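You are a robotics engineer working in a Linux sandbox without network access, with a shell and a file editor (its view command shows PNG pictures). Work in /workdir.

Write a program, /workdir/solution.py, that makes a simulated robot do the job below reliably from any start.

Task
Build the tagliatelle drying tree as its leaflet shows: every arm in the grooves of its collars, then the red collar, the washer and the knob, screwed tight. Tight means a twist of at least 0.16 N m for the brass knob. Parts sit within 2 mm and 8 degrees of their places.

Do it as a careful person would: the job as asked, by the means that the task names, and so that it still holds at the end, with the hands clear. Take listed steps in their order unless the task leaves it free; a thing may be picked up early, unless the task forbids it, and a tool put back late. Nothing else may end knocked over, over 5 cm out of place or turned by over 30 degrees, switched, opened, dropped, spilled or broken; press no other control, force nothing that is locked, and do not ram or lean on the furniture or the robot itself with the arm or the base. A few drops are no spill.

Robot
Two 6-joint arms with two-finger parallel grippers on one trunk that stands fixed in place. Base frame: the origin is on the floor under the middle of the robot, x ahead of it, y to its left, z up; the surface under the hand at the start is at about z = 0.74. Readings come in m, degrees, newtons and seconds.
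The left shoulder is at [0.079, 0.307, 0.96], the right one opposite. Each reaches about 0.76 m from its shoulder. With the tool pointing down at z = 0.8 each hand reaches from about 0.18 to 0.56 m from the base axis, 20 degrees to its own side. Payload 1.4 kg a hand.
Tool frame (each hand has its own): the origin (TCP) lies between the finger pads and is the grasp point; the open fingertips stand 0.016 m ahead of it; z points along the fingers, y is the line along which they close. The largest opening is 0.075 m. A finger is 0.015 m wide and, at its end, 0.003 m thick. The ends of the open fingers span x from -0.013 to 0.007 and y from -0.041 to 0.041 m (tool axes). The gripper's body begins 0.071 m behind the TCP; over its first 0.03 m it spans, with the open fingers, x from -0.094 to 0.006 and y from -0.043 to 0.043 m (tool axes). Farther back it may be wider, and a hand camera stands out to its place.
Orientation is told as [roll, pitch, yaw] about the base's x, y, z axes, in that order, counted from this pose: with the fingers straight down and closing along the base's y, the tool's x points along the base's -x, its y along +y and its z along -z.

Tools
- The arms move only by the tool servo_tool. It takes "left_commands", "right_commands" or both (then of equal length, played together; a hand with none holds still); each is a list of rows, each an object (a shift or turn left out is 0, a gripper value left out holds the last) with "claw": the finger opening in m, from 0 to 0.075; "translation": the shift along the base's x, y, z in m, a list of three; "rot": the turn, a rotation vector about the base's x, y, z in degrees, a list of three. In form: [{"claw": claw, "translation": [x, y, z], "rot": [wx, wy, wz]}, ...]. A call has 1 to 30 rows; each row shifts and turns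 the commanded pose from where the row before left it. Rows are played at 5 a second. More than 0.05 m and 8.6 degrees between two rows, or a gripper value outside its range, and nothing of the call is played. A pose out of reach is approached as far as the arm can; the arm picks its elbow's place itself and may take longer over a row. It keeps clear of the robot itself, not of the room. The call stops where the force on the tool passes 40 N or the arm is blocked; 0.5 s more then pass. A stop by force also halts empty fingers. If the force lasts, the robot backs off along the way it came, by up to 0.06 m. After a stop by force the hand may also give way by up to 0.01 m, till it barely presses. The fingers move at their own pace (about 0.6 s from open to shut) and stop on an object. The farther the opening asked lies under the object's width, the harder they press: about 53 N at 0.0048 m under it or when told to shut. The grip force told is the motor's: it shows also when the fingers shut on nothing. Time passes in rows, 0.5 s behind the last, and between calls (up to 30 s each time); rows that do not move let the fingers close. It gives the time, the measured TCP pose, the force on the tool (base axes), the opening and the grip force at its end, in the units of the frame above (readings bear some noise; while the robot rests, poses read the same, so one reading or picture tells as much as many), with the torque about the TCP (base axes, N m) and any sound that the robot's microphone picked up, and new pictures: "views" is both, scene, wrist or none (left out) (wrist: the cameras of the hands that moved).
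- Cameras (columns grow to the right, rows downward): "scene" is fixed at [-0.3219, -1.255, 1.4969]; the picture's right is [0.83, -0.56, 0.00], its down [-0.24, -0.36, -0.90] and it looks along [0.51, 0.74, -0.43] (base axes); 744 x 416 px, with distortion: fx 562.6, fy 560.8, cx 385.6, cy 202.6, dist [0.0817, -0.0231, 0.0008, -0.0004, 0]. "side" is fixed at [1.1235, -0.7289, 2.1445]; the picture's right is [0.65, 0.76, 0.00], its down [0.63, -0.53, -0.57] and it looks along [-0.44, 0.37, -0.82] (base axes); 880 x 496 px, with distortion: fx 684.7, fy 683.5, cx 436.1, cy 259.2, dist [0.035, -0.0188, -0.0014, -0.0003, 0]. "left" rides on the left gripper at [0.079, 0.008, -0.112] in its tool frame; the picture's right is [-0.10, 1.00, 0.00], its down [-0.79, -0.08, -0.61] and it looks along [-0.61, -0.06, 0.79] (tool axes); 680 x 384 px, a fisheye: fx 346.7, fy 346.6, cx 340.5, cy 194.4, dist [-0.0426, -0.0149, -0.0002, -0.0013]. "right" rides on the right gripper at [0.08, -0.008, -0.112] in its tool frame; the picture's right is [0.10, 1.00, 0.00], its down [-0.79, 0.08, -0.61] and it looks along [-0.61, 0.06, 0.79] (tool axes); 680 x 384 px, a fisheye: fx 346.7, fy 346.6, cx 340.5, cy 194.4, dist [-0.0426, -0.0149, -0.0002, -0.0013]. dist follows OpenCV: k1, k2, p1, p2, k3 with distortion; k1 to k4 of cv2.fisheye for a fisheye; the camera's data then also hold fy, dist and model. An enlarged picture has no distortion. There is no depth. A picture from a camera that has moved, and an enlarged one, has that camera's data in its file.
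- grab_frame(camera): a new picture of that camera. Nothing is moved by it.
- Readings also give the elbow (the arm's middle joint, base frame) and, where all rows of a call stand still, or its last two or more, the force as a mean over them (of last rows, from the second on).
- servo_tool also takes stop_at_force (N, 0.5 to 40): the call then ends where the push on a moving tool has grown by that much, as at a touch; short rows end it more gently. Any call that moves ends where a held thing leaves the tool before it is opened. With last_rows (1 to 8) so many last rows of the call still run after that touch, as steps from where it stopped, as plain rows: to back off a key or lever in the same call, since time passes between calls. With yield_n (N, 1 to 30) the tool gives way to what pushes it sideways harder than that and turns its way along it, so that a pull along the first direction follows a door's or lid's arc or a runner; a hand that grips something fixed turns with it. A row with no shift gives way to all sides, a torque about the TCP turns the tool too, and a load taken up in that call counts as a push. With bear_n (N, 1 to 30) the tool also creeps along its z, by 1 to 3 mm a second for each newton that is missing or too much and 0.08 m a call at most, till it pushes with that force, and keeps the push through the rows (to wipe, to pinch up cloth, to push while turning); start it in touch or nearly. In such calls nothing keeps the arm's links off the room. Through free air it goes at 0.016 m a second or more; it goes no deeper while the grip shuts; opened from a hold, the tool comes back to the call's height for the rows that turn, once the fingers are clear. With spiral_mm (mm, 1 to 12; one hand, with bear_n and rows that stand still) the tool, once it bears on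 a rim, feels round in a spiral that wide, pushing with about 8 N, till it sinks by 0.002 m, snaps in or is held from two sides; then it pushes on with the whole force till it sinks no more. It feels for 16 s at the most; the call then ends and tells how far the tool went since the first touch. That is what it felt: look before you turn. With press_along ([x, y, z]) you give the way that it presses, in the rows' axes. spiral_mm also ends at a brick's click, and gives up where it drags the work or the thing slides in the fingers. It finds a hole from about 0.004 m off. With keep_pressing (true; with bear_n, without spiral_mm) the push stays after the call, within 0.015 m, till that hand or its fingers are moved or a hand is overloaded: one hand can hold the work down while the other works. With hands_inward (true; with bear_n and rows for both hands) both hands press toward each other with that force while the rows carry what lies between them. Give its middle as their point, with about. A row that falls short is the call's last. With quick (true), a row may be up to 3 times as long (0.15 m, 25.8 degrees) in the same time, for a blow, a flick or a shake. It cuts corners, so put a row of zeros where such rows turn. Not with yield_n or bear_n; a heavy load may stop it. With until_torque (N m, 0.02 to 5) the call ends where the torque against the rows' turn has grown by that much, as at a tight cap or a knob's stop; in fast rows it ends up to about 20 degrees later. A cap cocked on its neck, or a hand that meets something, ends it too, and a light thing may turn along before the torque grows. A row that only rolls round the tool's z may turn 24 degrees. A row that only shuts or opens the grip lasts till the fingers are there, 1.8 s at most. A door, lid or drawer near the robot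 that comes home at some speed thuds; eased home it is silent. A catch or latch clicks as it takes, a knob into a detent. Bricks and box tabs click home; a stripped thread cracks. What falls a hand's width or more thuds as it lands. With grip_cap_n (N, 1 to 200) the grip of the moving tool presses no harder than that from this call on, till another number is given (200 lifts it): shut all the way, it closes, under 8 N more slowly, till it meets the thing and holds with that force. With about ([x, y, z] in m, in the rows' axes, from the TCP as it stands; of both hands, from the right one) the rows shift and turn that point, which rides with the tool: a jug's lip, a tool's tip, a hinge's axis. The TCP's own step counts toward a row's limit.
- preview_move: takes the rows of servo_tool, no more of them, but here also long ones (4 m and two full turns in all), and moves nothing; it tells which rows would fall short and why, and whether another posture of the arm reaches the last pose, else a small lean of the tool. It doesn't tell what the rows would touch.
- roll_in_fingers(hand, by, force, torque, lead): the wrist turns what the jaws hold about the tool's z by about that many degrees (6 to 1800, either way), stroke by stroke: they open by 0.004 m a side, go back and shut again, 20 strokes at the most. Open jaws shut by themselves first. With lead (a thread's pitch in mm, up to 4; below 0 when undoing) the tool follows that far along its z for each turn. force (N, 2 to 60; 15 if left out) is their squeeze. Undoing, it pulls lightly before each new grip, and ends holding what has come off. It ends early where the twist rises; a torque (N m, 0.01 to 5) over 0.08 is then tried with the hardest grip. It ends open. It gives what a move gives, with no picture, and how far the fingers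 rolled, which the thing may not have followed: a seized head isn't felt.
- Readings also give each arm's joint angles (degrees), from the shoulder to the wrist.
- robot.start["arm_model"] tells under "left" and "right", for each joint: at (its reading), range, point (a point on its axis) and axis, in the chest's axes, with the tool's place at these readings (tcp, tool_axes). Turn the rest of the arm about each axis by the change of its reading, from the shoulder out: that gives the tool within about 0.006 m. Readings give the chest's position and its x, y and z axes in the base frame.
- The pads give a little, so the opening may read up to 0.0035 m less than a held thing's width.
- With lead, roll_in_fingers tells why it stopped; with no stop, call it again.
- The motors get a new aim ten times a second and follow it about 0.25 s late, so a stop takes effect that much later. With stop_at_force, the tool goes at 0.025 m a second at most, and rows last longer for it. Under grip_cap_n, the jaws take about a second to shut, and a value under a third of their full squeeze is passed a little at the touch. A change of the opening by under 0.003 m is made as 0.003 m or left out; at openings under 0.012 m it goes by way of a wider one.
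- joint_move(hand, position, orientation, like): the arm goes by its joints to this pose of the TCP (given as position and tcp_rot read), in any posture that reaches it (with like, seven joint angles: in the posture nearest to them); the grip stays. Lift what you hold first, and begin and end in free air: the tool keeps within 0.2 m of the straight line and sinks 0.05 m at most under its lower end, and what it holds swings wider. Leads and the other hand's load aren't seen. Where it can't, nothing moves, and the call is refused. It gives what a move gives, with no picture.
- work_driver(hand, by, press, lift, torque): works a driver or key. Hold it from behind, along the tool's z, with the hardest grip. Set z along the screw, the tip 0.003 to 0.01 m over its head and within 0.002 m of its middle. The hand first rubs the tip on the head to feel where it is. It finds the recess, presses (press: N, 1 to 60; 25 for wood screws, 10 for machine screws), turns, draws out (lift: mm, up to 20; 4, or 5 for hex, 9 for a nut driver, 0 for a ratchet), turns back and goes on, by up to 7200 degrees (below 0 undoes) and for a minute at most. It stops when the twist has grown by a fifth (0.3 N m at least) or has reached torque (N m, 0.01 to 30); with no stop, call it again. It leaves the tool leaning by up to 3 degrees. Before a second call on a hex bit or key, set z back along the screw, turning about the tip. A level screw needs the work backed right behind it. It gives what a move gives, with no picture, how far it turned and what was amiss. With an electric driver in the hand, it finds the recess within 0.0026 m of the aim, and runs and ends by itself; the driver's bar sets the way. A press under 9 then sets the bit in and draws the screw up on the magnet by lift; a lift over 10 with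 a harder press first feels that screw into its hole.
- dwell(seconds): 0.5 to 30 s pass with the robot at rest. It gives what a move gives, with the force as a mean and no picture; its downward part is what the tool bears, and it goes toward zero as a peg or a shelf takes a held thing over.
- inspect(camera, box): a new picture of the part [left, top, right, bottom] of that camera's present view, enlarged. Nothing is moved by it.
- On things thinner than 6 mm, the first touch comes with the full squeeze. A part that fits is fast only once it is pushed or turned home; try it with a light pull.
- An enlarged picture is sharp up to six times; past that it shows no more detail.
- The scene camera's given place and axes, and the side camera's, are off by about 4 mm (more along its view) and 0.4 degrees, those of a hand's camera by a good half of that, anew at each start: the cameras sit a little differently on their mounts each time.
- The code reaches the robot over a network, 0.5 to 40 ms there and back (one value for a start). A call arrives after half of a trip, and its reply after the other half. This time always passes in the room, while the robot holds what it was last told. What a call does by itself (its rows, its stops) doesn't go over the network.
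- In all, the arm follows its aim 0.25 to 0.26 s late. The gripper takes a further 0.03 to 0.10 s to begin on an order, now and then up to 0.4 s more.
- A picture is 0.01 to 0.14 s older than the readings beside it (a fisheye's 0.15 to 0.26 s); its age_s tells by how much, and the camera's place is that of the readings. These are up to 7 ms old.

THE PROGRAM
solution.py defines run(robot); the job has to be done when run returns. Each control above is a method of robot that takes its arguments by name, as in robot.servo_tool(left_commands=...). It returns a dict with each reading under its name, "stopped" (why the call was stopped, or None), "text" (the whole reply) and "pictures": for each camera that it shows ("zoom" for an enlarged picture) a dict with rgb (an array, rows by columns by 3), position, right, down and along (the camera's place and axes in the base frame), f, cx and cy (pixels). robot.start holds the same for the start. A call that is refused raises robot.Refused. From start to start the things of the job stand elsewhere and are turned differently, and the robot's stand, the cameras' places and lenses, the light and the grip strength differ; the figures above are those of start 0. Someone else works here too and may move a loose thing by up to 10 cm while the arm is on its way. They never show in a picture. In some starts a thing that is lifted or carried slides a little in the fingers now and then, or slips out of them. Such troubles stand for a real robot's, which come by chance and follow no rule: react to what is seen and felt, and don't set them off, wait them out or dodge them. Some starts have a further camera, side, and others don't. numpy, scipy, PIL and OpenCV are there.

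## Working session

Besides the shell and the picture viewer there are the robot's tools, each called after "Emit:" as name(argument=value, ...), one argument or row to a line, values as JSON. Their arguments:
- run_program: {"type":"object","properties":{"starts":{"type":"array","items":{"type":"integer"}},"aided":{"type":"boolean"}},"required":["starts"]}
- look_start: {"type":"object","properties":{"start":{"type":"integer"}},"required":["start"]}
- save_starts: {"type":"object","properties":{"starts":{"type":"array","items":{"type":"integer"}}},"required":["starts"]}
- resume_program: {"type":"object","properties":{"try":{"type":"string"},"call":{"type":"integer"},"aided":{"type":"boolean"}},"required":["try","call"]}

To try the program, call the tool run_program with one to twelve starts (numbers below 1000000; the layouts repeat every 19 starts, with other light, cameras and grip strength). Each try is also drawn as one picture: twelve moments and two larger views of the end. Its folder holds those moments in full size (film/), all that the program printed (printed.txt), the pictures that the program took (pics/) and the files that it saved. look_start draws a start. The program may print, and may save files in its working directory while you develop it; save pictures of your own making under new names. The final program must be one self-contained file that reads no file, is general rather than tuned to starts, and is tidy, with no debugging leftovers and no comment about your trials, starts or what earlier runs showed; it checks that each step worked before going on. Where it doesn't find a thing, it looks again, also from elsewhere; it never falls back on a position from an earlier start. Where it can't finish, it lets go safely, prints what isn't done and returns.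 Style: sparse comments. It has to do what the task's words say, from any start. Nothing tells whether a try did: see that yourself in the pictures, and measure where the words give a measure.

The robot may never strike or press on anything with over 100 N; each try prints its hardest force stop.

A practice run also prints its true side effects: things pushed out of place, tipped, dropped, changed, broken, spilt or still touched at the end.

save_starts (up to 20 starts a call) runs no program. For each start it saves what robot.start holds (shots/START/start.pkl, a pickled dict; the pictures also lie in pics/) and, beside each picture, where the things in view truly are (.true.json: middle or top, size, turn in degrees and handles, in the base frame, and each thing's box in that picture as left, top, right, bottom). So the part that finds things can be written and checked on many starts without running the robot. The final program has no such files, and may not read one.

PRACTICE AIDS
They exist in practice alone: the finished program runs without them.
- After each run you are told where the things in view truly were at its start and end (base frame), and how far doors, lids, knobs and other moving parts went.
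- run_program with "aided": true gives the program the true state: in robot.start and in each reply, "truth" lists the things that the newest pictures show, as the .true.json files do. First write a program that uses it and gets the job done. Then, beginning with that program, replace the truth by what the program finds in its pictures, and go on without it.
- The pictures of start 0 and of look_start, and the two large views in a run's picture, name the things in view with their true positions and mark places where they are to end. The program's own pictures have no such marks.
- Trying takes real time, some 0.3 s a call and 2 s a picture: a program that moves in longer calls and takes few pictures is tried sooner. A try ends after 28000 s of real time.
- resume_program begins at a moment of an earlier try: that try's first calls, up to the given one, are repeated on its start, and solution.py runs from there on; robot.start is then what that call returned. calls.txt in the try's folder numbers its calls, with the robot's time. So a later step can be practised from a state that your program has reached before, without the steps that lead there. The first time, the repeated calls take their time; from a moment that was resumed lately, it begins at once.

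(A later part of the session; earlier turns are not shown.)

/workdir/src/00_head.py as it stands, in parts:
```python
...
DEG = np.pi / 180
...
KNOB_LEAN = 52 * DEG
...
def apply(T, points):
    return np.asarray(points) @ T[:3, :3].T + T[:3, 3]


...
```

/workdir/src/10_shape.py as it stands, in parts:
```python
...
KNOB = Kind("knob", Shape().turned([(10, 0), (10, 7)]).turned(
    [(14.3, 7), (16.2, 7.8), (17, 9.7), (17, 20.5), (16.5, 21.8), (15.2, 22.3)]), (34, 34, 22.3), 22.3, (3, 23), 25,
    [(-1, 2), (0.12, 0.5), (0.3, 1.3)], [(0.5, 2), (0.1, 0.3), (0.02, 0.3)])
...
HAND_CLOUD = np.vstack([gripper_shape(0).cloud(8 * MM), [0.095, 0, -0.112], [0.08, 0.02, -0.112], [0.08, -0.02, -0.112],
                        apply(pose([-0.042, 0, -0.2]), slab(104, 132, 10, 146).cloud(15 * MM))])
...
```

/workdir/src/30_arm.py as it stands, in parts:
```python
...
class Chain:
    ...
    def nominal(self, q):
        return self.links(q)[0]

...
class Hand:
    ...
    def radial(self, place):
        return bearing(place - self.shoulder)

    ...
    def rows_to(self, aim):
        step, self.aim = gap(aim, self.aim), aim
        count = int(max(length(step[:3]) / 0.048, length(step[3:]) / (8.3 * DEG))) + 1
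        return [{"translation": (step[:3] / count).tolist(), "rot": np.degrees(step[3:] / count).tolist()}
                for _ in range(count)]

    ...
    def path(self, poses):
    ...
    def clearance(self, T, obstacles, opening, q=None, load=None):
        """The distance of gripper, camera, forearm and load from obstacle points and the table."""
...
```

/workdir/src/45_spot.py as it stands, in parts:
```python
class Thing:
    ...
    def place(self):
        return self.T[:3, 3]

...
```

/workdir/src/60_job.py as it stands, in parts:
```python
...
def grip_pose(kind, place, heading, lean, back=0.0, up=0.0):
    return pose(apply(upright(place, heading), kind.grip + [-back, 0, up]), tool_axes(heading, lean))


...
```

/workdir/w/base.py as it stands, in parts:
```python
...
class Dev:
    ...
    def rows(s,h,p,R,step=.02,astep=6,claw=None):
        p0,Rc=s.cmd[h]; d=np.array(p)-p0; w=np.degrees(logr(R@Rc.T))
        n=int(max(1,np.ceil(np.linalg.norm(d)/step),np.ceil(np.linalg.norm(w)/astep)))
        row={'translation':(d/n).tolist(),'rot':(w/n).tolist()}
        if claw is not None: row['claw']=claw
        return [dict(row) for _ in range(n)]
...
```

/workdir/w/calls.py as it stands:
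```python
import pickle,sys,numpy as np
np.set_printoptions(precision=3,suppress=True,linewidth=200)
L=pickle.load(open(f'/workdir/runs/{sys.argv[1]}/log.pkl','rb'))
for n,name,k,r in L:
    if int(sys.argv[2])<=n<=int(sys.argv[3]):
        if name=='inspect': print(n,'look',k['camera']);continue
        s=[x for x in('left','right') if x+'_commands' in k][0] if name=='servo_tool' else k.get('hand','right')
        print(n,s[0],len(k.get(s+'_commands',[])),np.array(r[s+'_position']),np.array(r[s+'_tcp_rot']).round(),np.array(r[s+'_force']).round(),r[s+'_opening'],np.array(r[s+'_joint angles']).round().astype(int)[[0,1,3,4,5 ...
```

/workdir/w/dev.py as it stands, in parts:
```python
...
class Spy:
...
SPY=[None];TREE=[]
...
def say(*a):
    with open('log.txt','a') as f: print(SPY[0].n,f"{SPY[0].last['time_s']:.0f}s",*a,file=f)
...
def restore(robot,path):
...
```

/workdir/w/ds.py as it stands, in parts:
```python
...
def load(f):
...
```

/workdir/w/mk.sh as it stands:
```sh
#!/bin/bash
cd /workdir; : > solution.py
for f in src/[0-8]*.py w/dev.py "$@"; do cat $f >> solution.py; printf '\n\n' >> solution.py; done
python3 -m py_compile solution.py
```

```bash
cd /workdir && cat > w/x7.py <<'E'
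def arc(hand,place,a,b,lean):
    n=int(abs(b-a)/(7*DEG))+1
    return hand.path([grip_pose(KNOB,place,h,lean) for h in np.linspace(a,b,n+1)[1:]])
def run(robot):
    raw=robot;robot=SPY[0]=Spy(robot)
    job=restore(robot,'/workdir/runs/025_start38/cp_576.pkl');tree=job.tree;hand=job.right
    lean=KNOB_LEAN;radial=hand.radial(tree.place);place=np.r_[tree.place[:2],0.9993];aim=hand.aim
    for claw in (0.033,0.047,0.075):
        hand.aim=aim;rows=[]
        hs=radial+np.arange(52,-41,-4)*DEG
        for q in hand.path([grip_pose(KNOB,place,h,lean) for h in hs]): rows+=hand.rows_to(hand.chain.nominal(q))
        rows[0]['claw']=claw
        r=raw.preview_move(right_commands=rows)
        say(claw,len(rows),{k:v for k,v in r.items() if k!='pictures'})
    say([(round((h-radial)/DEG),round(1e3*hand.clearance(grip_pose(KNOB,place,h,lean),apply(job.left.tool,HAND_CLOUD),.05))) for h in hs])
E
w/mk.sh w/x7.py
```

```text
(no output)
```

Emit:
resume_program(
  try="025_start38",
  call=576,
)

```text
start 38: the program ran to its end; ended at 1309 s after 3 calls; force stops 0; side effects: none; picture: runs/026_start38/film.png
truly, at the start (base frame, m): marble tree foot middle [0.503, -0.122, 0.876], turned 166.0 degrees; drying arm middle [0.433, 0.272, 0.761], turned 1.0 degrees; drying arm middle [0.434, 0.224, 0.761], turned 1.0 degrees; drying arm middle [0.436, 0.176, 0.761], turned 1.0 degrees; drying arm middle [0.437, 0.128, 0.761], turned 1.0 degrees; drying arm middle [0.438, 0.08, 0.761], turned 1.0 degrees; drying arm middle [0.439, 0.032, 0.761], turned 1.0 degrees; grooved collar middle [0.436, -0.557, 0.751], turned 37.0 degrees; grooved collar middle [0.613, -0.492, 0.751], turned -81.0 degrees; grooved collar middle [0.394, -0.301, 0.756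], turned -133.0 degrees; grooved collar middle [0.414, -0.429, 0.756], turned -145.0 degrees; grooved collar middle [0.323, -0.329, 0.756], turned -106.0 degrees; red top collar middle [0.487, -0.317, 0.752], turned -70.0 degrees; wide washer middle [0.343, -0.385, 0.755], turned -90.0 degrees; brass knob middle [0.351, -0.465, 0.756], turned 100.0 degrees; drying arm tray middle [0.436, 0.152, 0.748], turned -89.0 degrees
truly, at the end (base frame, m): marble tree foot middle [0.452, -0.12, 0.876], turned 162.0 degrees; drying arm middle [0.453, -0.12, 0.981], turned -47.0 degrees; drying arm middle [0.452, -0.119, 0.957], turned -77.0 degrees; drying arm middle [0.452, -0.12, 0.933], turned -108.0 degrees; drying arm middle [0.453, -0.12, 0.862], turned -19.0 degrees; drying arm middle [0.452, -0.119, 0.909], turned 41.0 degrees; drying arm middle [0.453, -0.119, 0.886], turned 12.0 degrees; grooved collar middle [0.452, -0.119, 0.945], turned 87.0 degrees; grooved collar middle [0.452, -0.119, 0.969], turned -62.0 degrees; grooved collar middle [0.453, -0.12, 0.874], turned -3.0 degrees; grooved collar middle [0.452, -0.12, 0.921], turned -123.0 degrees; grooved collar middle [0.452, -0.119, 0.898], turned -153.0 degrees; red top collar middle [0.453, -0.12, 0.99], turned -47.0 degrees; wide washer middle [0.452, -0.12, 0.998], turned -41.0 degrees; brass knob middle [0.452, -0.12, 1.011], turned -17.0 degrees; drying arm tray middle [0.436, 0.152, 0.748], turned -89.0 degrees
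```

```bash
cd /workdir; R=$(ls runs | tail -1); cut -c1-900 runs/$R/log.txt
```

```text
576 1309s 0.033 24 {'stopped': None, 'text': 'every row is in reach', 'every row is in reach': ''}
576 1309s 0.047 24 {'stopped': None, 'text': 'every row is in reach', 'every row is in reach': ''}
576 1309s 0.075 24 {'stopped': None, 'text': 'every row is in reach', 'every row is in reach': ''}
576 1309s [(52, 52), (48, 47), (44, 45), (40, 45), (36, 41), (32, 42), (28, 41), (24, 39), (20, 37), (16, 34), (12, 30), (8, 28), (4, 23), (0, 20), (-4, 18), (-8, 16), (-12, 14), (-16, 12), (-20, 9), (-24, 5), (-28, 2), (-32, -2), (-36, -3), (-40, -5)]
```

```bash
cd /workdir && sed -i "s/if name=='inspect': print/if name in('inspect','grab_frame'): print/" w/calls.py && python3 - <<'E'
import pickle
L=pickle.load(open('/workdir/runs/025_start38/log.pkl','rb'))
for n,name,k,r in L[-5:]: print(n,r['right_position'],r['right_tcp_rot'],r['right_joint angles'],r['right_force'],r['right_moment'],r['right_opening'])
print(L[-2][2])
E
cat > w/x7.py <<'E'
def run(robot):
    raw=robot;robot=SPY[0]=Spy(robot)
    for rows in ([{'claw':.047}],[{'claw':.047,'translation':[0,0,.001]}],[{'translation':[0,0,0]}],[{'rot':[0,0,-3]}],[{'rot':[0,0,1]}],[{'rot':[0,0,3]}]):
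        say(rows,raw.preview_move(right_commands=rows)['text'])
    for rows in ([{'translation':[0,0,0]}],[{'claw':.047}],[{'translation':[0,0,0]}],[{'rot':[0,0,3]}],[{'rot':[0,0,-3]}]):
        r=raw.servo_tool(right_commands=rows);say(rows,r['right_tcp_rot'],r['right_joint angles'],[l for l in r['text'].split('\n') if 'reach' in l])
E
w/mk.sh w/x7.py
```

```text
577 [0.4541, -0.1243, 1.0211] [2.3, -52.6, 78.6] [10.6, 18.8, 0.0, 81.5, 56.4, 41.3, -58.5] [-8.4, 1.7, -0.3] [-0.05, -0.07, -0.16] 0.0331
578 [0.4526, -0.122, 1.0204] [2.2, -51.6, 63.0] [13.3, 9.6, 0.0, 95.0, 37.9, 51.5, -37.2] [7.6, -1.0, 2.1] [0.07, -0.01, 0.1] 0.0329
579 [0.4524, -0.1217, 1.0196] [1.8, -50.9, 46.3] [17.3, 3.5, 0.0, 103.4, 26.7, 66.2, -19.5] [6.0, -0.7, 2.4] [0.0, -0.01, 0.14] 0.0329
580 [0.4522, -0.1216, 1.0191] [1.2, -50.1, 28.9] [22.5, 0.8, 0.0, 106.8, 22.5, 84.0, -4.1] [7.1, 1.3, 1.9] [-0.01, 0.2, 0.12] 0.0329
581 [0.4524, -0.1223, 1.0185] [1.2, -50.0, 28.8] [22.4, 0.9, 0.0, 106.7, 22.6, 83.9, -4.1] [-1.4, -0.6, 0.1] [0.0, -0.02, 0.04] 0.0468
{'right_commands': [{'translation': [-9.184342936274792e-05, 0.00017374378771017884, 1.9980802019592403e-06], 'rot': [0.13288280012133022, 0.11067771969388411, -5.785803929397088]}, {'translation': [-8.136464405072985e-05, 0.00018752399736465808, -7.56957590675178e-06], 'rot': [0.1384840314273981, 0.12142392335182656, -5.788885091883958]}, {'translation': [-7.05220726603395e-05, 0.0001969802065591164, -2.3782613697065358e-05], 'rot': [0.14093485330304548, 0.13231217511879642, -5.791325245314953]}, {'translation': [0, 0, 0]}, {'translation': [0, 0, 0]}]}
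```

Emit:
resume_program(
  try="025_start38",
  call=580,
)

```text
start 38: the program ran to its end; ended at 1319 s after 11 calls; force stops 0; side effects: none; picture: runs/027_start38/film.png
truly, at the start (base frame, m): marble tree foot middle [0.503, -0.122, 0.876], turned 166.0 degrees; drying arm middle [0.433, 0.272, 0.761], turned 1.0 degrees; drying arm middle [0.434, 0.224, 0.761], turned 1.0 degrees; drying arm middle [0.436, 0.176, 0.761], turned 1.0 degrees; drying arm middle [0.437, 0.128, 0.761], turned 1.0 degrees; drying arm middle [0.438, 0.08, 0.761], turned 1.0 degrees; drying arm middle [0.439, 0.032, 0.761], turned 1.0 degrees; grooved collar middle [0.436, -0.557, 0.751], turned 37.0 degrees; grooved collar middle [0.613, -0.492, 0.751], turned -81.0 degrees; grooved collar middle [0.394, -0.301, 0.756], turned -133.0 degrees; grooved collar middle [0.414, -0.429, 0.756], turned -145.0 degrees; grooved collar middle [0.323, -0.329, 0.756], turned -106.0 degrees; red top collar middle [0.487, -0.317, 0.752], turned -70.0 degrees; wide washer middle [0.343, -0.385, 0.755], turned -90.0 degrees; brass knob middle [0.351, -0.465, 0.756], turned 100.0 degrees; drying arm tray middle [0.436, 0.152, 0.748], turned -89.0 degrees
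truly, at the end (base frame, m): marble tree foot middle [0.452, -0.12, 0.876], turned 162.0 degrees; drying arm middle [0.453, -0.12, 0.981], turned -47.0 degrees; drying arm middle [0.452, -0.119, 0.957], turned -77.0 degrees; drying arm middle [0.452, -0.12, 0.933], turned -108.0 degrees; drying arm middle [0.453, -0.12, 0.862], turned -19.0 degrees; drying arm middle [0.452, -0.119, 0.909], turned 41.0 degrees; drying arm middle [0.453, -0.119, 0.886], turned 12.0 degrees; grooved collar middle [0.452, -0.119, 0.945], turned 87.0 degrees; grooved collar middle [0.452, -0.119, 0.969], turned -62.0 degrees; grooved collar middle [0.453, -0.12, 0.874], turned -3.0 degrees; grooved collar middle [0.452, -0.12, 0.921], turned -123.0 degrees; grooved collar middle [0.452, -0.119, 0.898], turned -153.0 degrees; red top collar middle [0.453, -0.12, 0.99], turned -47.0 degrees; wide washer middle [0.452, -0.12, 0.998], turned -41.0 degrees; brass knob middle [0.452, -0.12, 1.011], turned -69.0 degrees; drying arm tray middle [0.436, 0.152, 0.748], turned -89.0 degrees
```

```bash
cd /workdir; R=$(ls runs | tail -1); cut -c1-400 runs/$R/log.txt
```

```text
0 1315s [{'claw': 0.047}] every row is in reach
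0 1315s [{'claw': 0.047, 'translation': [0, 0, 0.001]}] every row is in reach
0 1315s [{'translation': [0, 0, 0]}] every row is in reach
0 1315s [{'rot': [0, 0, -3]}] every row is in reach
0 1315s [{'rot': [0, 0, 1]}] every row is in reach
0 1315s [{'rot': [0, 0, 3]}] every row is in reach
0 1315s [{'translation': [0, 0, 0]}] [1.2, -50.1, 28.8] [22.5, 0.8, 0.0, 106.8, 22.5, 84.0, -4.0] []
0 1315s [{'claw': 0.047}] [1.2, -50.0, 28.8] [22.5, 0.9, 0.0, 106.7, 22.6, 83.9, -4.1] ["right hand out of reach, approached as far as the arm can: row 1 (row 1: the arm can't take that pose from this posture; short by 0.0 m and 3.0 degrees)"]
0 1315s [{'translation': [0, 0, 0]}] [1.2, -50.0, 28.8] [22.5, 0.9, 0.0, 106.7, 22.6, 83.9, -4.1] []
0 1315s [{'rot': [0, 0, 3]}] [1.0, -51.2, 30.9] [22.2, 0.9, 0.0, 104.2, 24.1, 82.2, -5.5] []
0 1315s [{'rot': [0, 0, -3]}] [0.9, -50.6, 30.2] [22.5, 0.9, 0.0, 104.2, 24.6, 83.2, -4.9] []
```

```bash
cd /workdir && cat > w/x7.py <<'E'
def run(robot):
    raw=robot;robot=SPY[0]=Spy(robot);Z={'translation':[0,0,0]}
    def go(rows,side='right',**k):
        r=raw.servo_tool(**{side+'_commands':rows},**k);say(side[0],rows,k,r['time_s'],r['right_position'],r['right_tcp_rot'],r['right_opening'],[l[60:] for l in r['text'].split('\n') if 'reach' in l])
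    go([{'claw':.047},Z,Z]);go([Z,Z]);go([{'translation':[0,0,.0001]},Z])
    go([{'claw':0}],grip_cap_n=45);go([{'claw':.047}]);go([{'translation':[0,0,.0001]},Z])
    go([{'claw':0}],grip_cap_n=20);go([{'claw':.047}]);go([{'translation':[0,0,.0001]},Z])
    go([{'claw':0}],grip_cap_n=45);go([{'claw':.047,'translation':[0,0,.0001]},Z,Z]);go([Z])
    go([{'claw':.005}],'left')
    go([{'claw':0}],grip_cap_n=45);go([{'claw':.047}]);go([{'translation':[0,0,.0001]},Z])
    go([{'translation':[.01,.02,.03]}]*3,'left')
    go([{'claw':0}],grip_cap_n=45);go([{'claw':.047}]);go([{'translation':[0,0,.0001]},Z])
E
w/mk.sh w/x7.py
```

```text
(no output)
```

Emit:
resume_program(
  try="025_start38",
  call=580,
)

```text
start 38: the program ran to its end; ended at 1341 s after 20 calls; force stops 0; side effects: none; picture: runs/028_start38/film.png
truly, at the start (base frame, m): marble tree foot middle [0.503, -0.122, 0.876], turned 166.0 degrees; drying arm middle [0.433, 0.272, 0.761], turned 1.0 degrees; drying arm middle [0.434, 0.224, 0.761], turned 1.0 degrees; drying arm middle [0.436, 0.176, 0.761], turned 1.0 degrees; drying arm middle [0.437, 0.128, 0.761], turned 1.0 degrees; drying arm middle [0.438, 0.08, 0.761], turned 1.0 degrees; drying arm middle [0.439, 0.032, 0.761], turned 1.0 degrees; grooved collar middle [0.436, -0.557, 0.751], turned 37.0 degrees; grooved collar middle [0.613, -0.492, 0.751], turned -81.0 degrees; grooved collar middle [0.394, -0.301, 0.756], turned -133.0 degrees; grooved collar middle [0.414, -0.429, 0.756], turned -145.0 degrees; grooved collar middle [0.323, -0.329, 0.756], turned -106.0 degrees; red top collar middle [0.487, -0.317, 0.752], turned -70.0 degrees; wide washer middle [0.343, -0.385, 0.755], turned -90.0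 degrees; brass knob middle [0.351, -0.465, 0.756], turned 100.0 degrees; drying arm tray middle [0.436, 0.152, 0.748], turned -89.0 degrees
truly, at the end (base frame, m): marble tree foot middle [0.452, -0.12, 0.876], turned 162.0 degrees; drying arm middle [0.453, -0.12, 0.981], turned -47.0 degrees; drying arm middle [0.452, -0.119, 0.957], turned -76.0 degrees; drying arm middle [0.452, -0.12, 0.933], turned -108.0 degrees; drying arm middle [0.453, -0.12, 0.862], turned -19.0 degrees; drying arm middle [0.452, -0.119, 0.909], turned 41.0 degrees; drying arm middle [0.453, -0.119, 0.886], turned 12.0 degrees; grooved collar middle [0.452, -0.119, 0.945], turned 87.0 degrees; grooved collar middle [0.452, -0.119, 0.969], turned -61.0 degrees; grooved collar middle [0.453, -0.12, 0.874], turned -3.0 degrees; grooved collar middle [0.452, -0.12, 0.921], turned -123.0 degrees; grooved collar middle [0.452, -0.119, 0.898], turned -153.0 degrees; red top collar middle [0.453, -0.12, 0.99], turned -47.0 degrees; wide washer middle [0.452, -0.12, 0.998], turned -41.0 degrees; brass knob middle [0.452, -0.12, 1.011], turned -66.0 degrees; drying arm tray middle [0.436, 0.152, 0.748], turned -89.0 degrees
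```

```bash
cd /workdir; R=$(ls runs | tail -1); sed "s/{'translation': \[0, 0, 0\]}/Z/g; s/'translation'/t/g" runs/$R/log.txt | cut -c9-260
```

```text
r [{'claw': 0.047}, Z, Z] {} 1316.3 [0.4524, -0.1222, 1.0184] [1.2, -50.0, 28.8] 0.0468 ["ow 1 (row 1: the arm can't take that pose from this posture; short by 0.0 m and 3.0 degrees)"]
r [Z, Z] {} 1317.3 [0.4524, -0.1222, 1.0184] [1.2, -50.0, 28.8] 0.0468 []
r [{t: [0, 0, 0.0001]}, Z] {} 1318.2 [0.4545, -0.1205, 1.0303] [1.1, -50.7, 29.0] 0.0468 []
r [{'claw': 0}] {'grip_cap_n': 45} 1320.1 [0.456, -0.1195, 1.0339] [0.9, -51.2, 29.1] 0.0005 []
r [{'claw': 0.047}] {} 1321.0 [0.456, -0.1195, 1.034] [0.9, -51.2, 29.1] 0.0473 []
r [{t: [0, 0, 0.0001]}, Z] {} 1322.0 [0.456, -0.1194, 1.0339] [0.9, -51.2, 29.1] 0.0473 []
r [{'claw': 0}] {'grip_cap_n': 20} 1325.3 [0.456, -0.1193, 1.034] [0.9, -51.2, 29.1] 0.0 []
r [{'claw': 0.047}] {} 1326.4 [0.456, -0.1193, 1.034] [0.9, -51.2, 29.1] 0.0466 []
r [{t: [0, 0, 0.0001]}, Z] {} 1327.4 [0.456, -0.1192, 1.0341] [0.9, -51.2, 29.1] 0.0466 []
r [{'claw': 0}] {'grip_cap_n': 45} 1329.3 [0.456, -0.1191, 1.0341] [0.9, -51.2, 29.1] 0.0 []
r [{'claw': 0.047, t: [0, 0, 0.0001]}, Z, Z] {} 1330.8 [0.456, -0.1191, 1.0341] [0.9, -51.2, 29.1] 0.047 []
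r [Z] {} 1331.6 [0.456, -0.119, 1.0342] [0.9, -51.2, 29.1] 0.047 []
l [{'claw': 0.005}] {} 1332.8 [0.456, -0.119, 1.0342] [0.9, -51.2, 29.1] 0.047 []
r [{'claw': 0}] {'grip_cap_n': 45} 1334.5 [0.4559, -0.119, 1.0343] [0.9, -51.2, 29.1] 0.0005 []
r [{'claw': 0.047}] {} 1335.5 [0.4559, -0.1189, 1.0342] [0.9, -51.2, 29.2] 0.047 []
r [{t: [0, 0, 0.0001]}, Z] {} 1336.4 [0.456, -0.1188, 1.0341] [0.9, -51.2, 29.2] 0.047 []
l [{t: [0.01, 0.02, 0.03]}, {t: [0.01, 0.02, 0.03]}, {t: [0.01, 0.02, 0.03]}] {} 1337.5 [0.4559, -0.1188, 1.0341] [0.9, -51.2, 29.2] 0.047 []
r [{'claw': 0}] {'grip_cap_n': 45} 1339.3 [0.4559, -0.1187, 1.0342] [0.9, -51.2, 29.2] 0.0 []
r [{'claw': 0.047}] {} 1340.4 [0.4559, -0.1187, 1.0342] [0.9, -51.2, 29.2] 0.0468 []
r [{t: [0, 0, 0.0001]}, Z] {} 1341.3 [0.4559, -0.1186, 1.0342] [0.9, -51.2, 29.2] 0.0468 []
```

```bash
cd /workdir; ls; ls src w; wc -l src/*.py; cat w/mk.sh
```

```text
__pycache__
pics
runs
shots
solution.py
src
src_old1
src_old2
src_old3
start0
w
src:
00_head.py
10_shape.py
20_view.py
30_arm.py
40_find.py
45_spot.py
50_tree.py
60_job.py
62_pick.py
64_stack.py
66_knob.py
68_end.py

w:
a1.py
a2.py
ba.py
ba2.py
base.py
calls.py
col.py
crop.py
dev.py
ds.py
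e1.py
e2.py
e3.py
e4.py
e5.py
gaps.py
geo0.py
geo1.py
geo2.py
geo3.py
geo4.py
geo5.py
geofit.py
jl.py
kfit.py
kfit2.py
kin.py
kp.py
lg.sh
lib.py
m1.png
m2.png
mk.sh
mont.py
moved.py
notes.py
sfm.py
sub.py
t1.py
t10.py
t11.py
t12.py
t13.py
t14.py
t15.py
t2.py
t3.py
t4.py
t5.py
t6.py
t7.py
t8.py
t9.py
tr.py
track.py
x1.py
x2.py
x3.py
x4.py
x5.py
x6.py
x7.py
xc.py
  128 src/00_head.py
  160 src/10_shape.py
  196 src/20_view.py
  294 src/30_arm.py
  114 src/40_find.py
   83 src/45_spot.py
   85 src/50_tree.py
  241 src/60_job.py
  170 src/62_pick.py
  220 src/64_stack.py
   41 src/66_knob.py
   56 src/68_end.py
 1788 total
#!/bin/bash
cd /workdir; : > solution.py
for f in src/[0-8]*.py w/dev.py "$@"; do cat $f >> solution.py; printf '\n\n' >> solution.py; done
python3 -m py_compile solution.py
```

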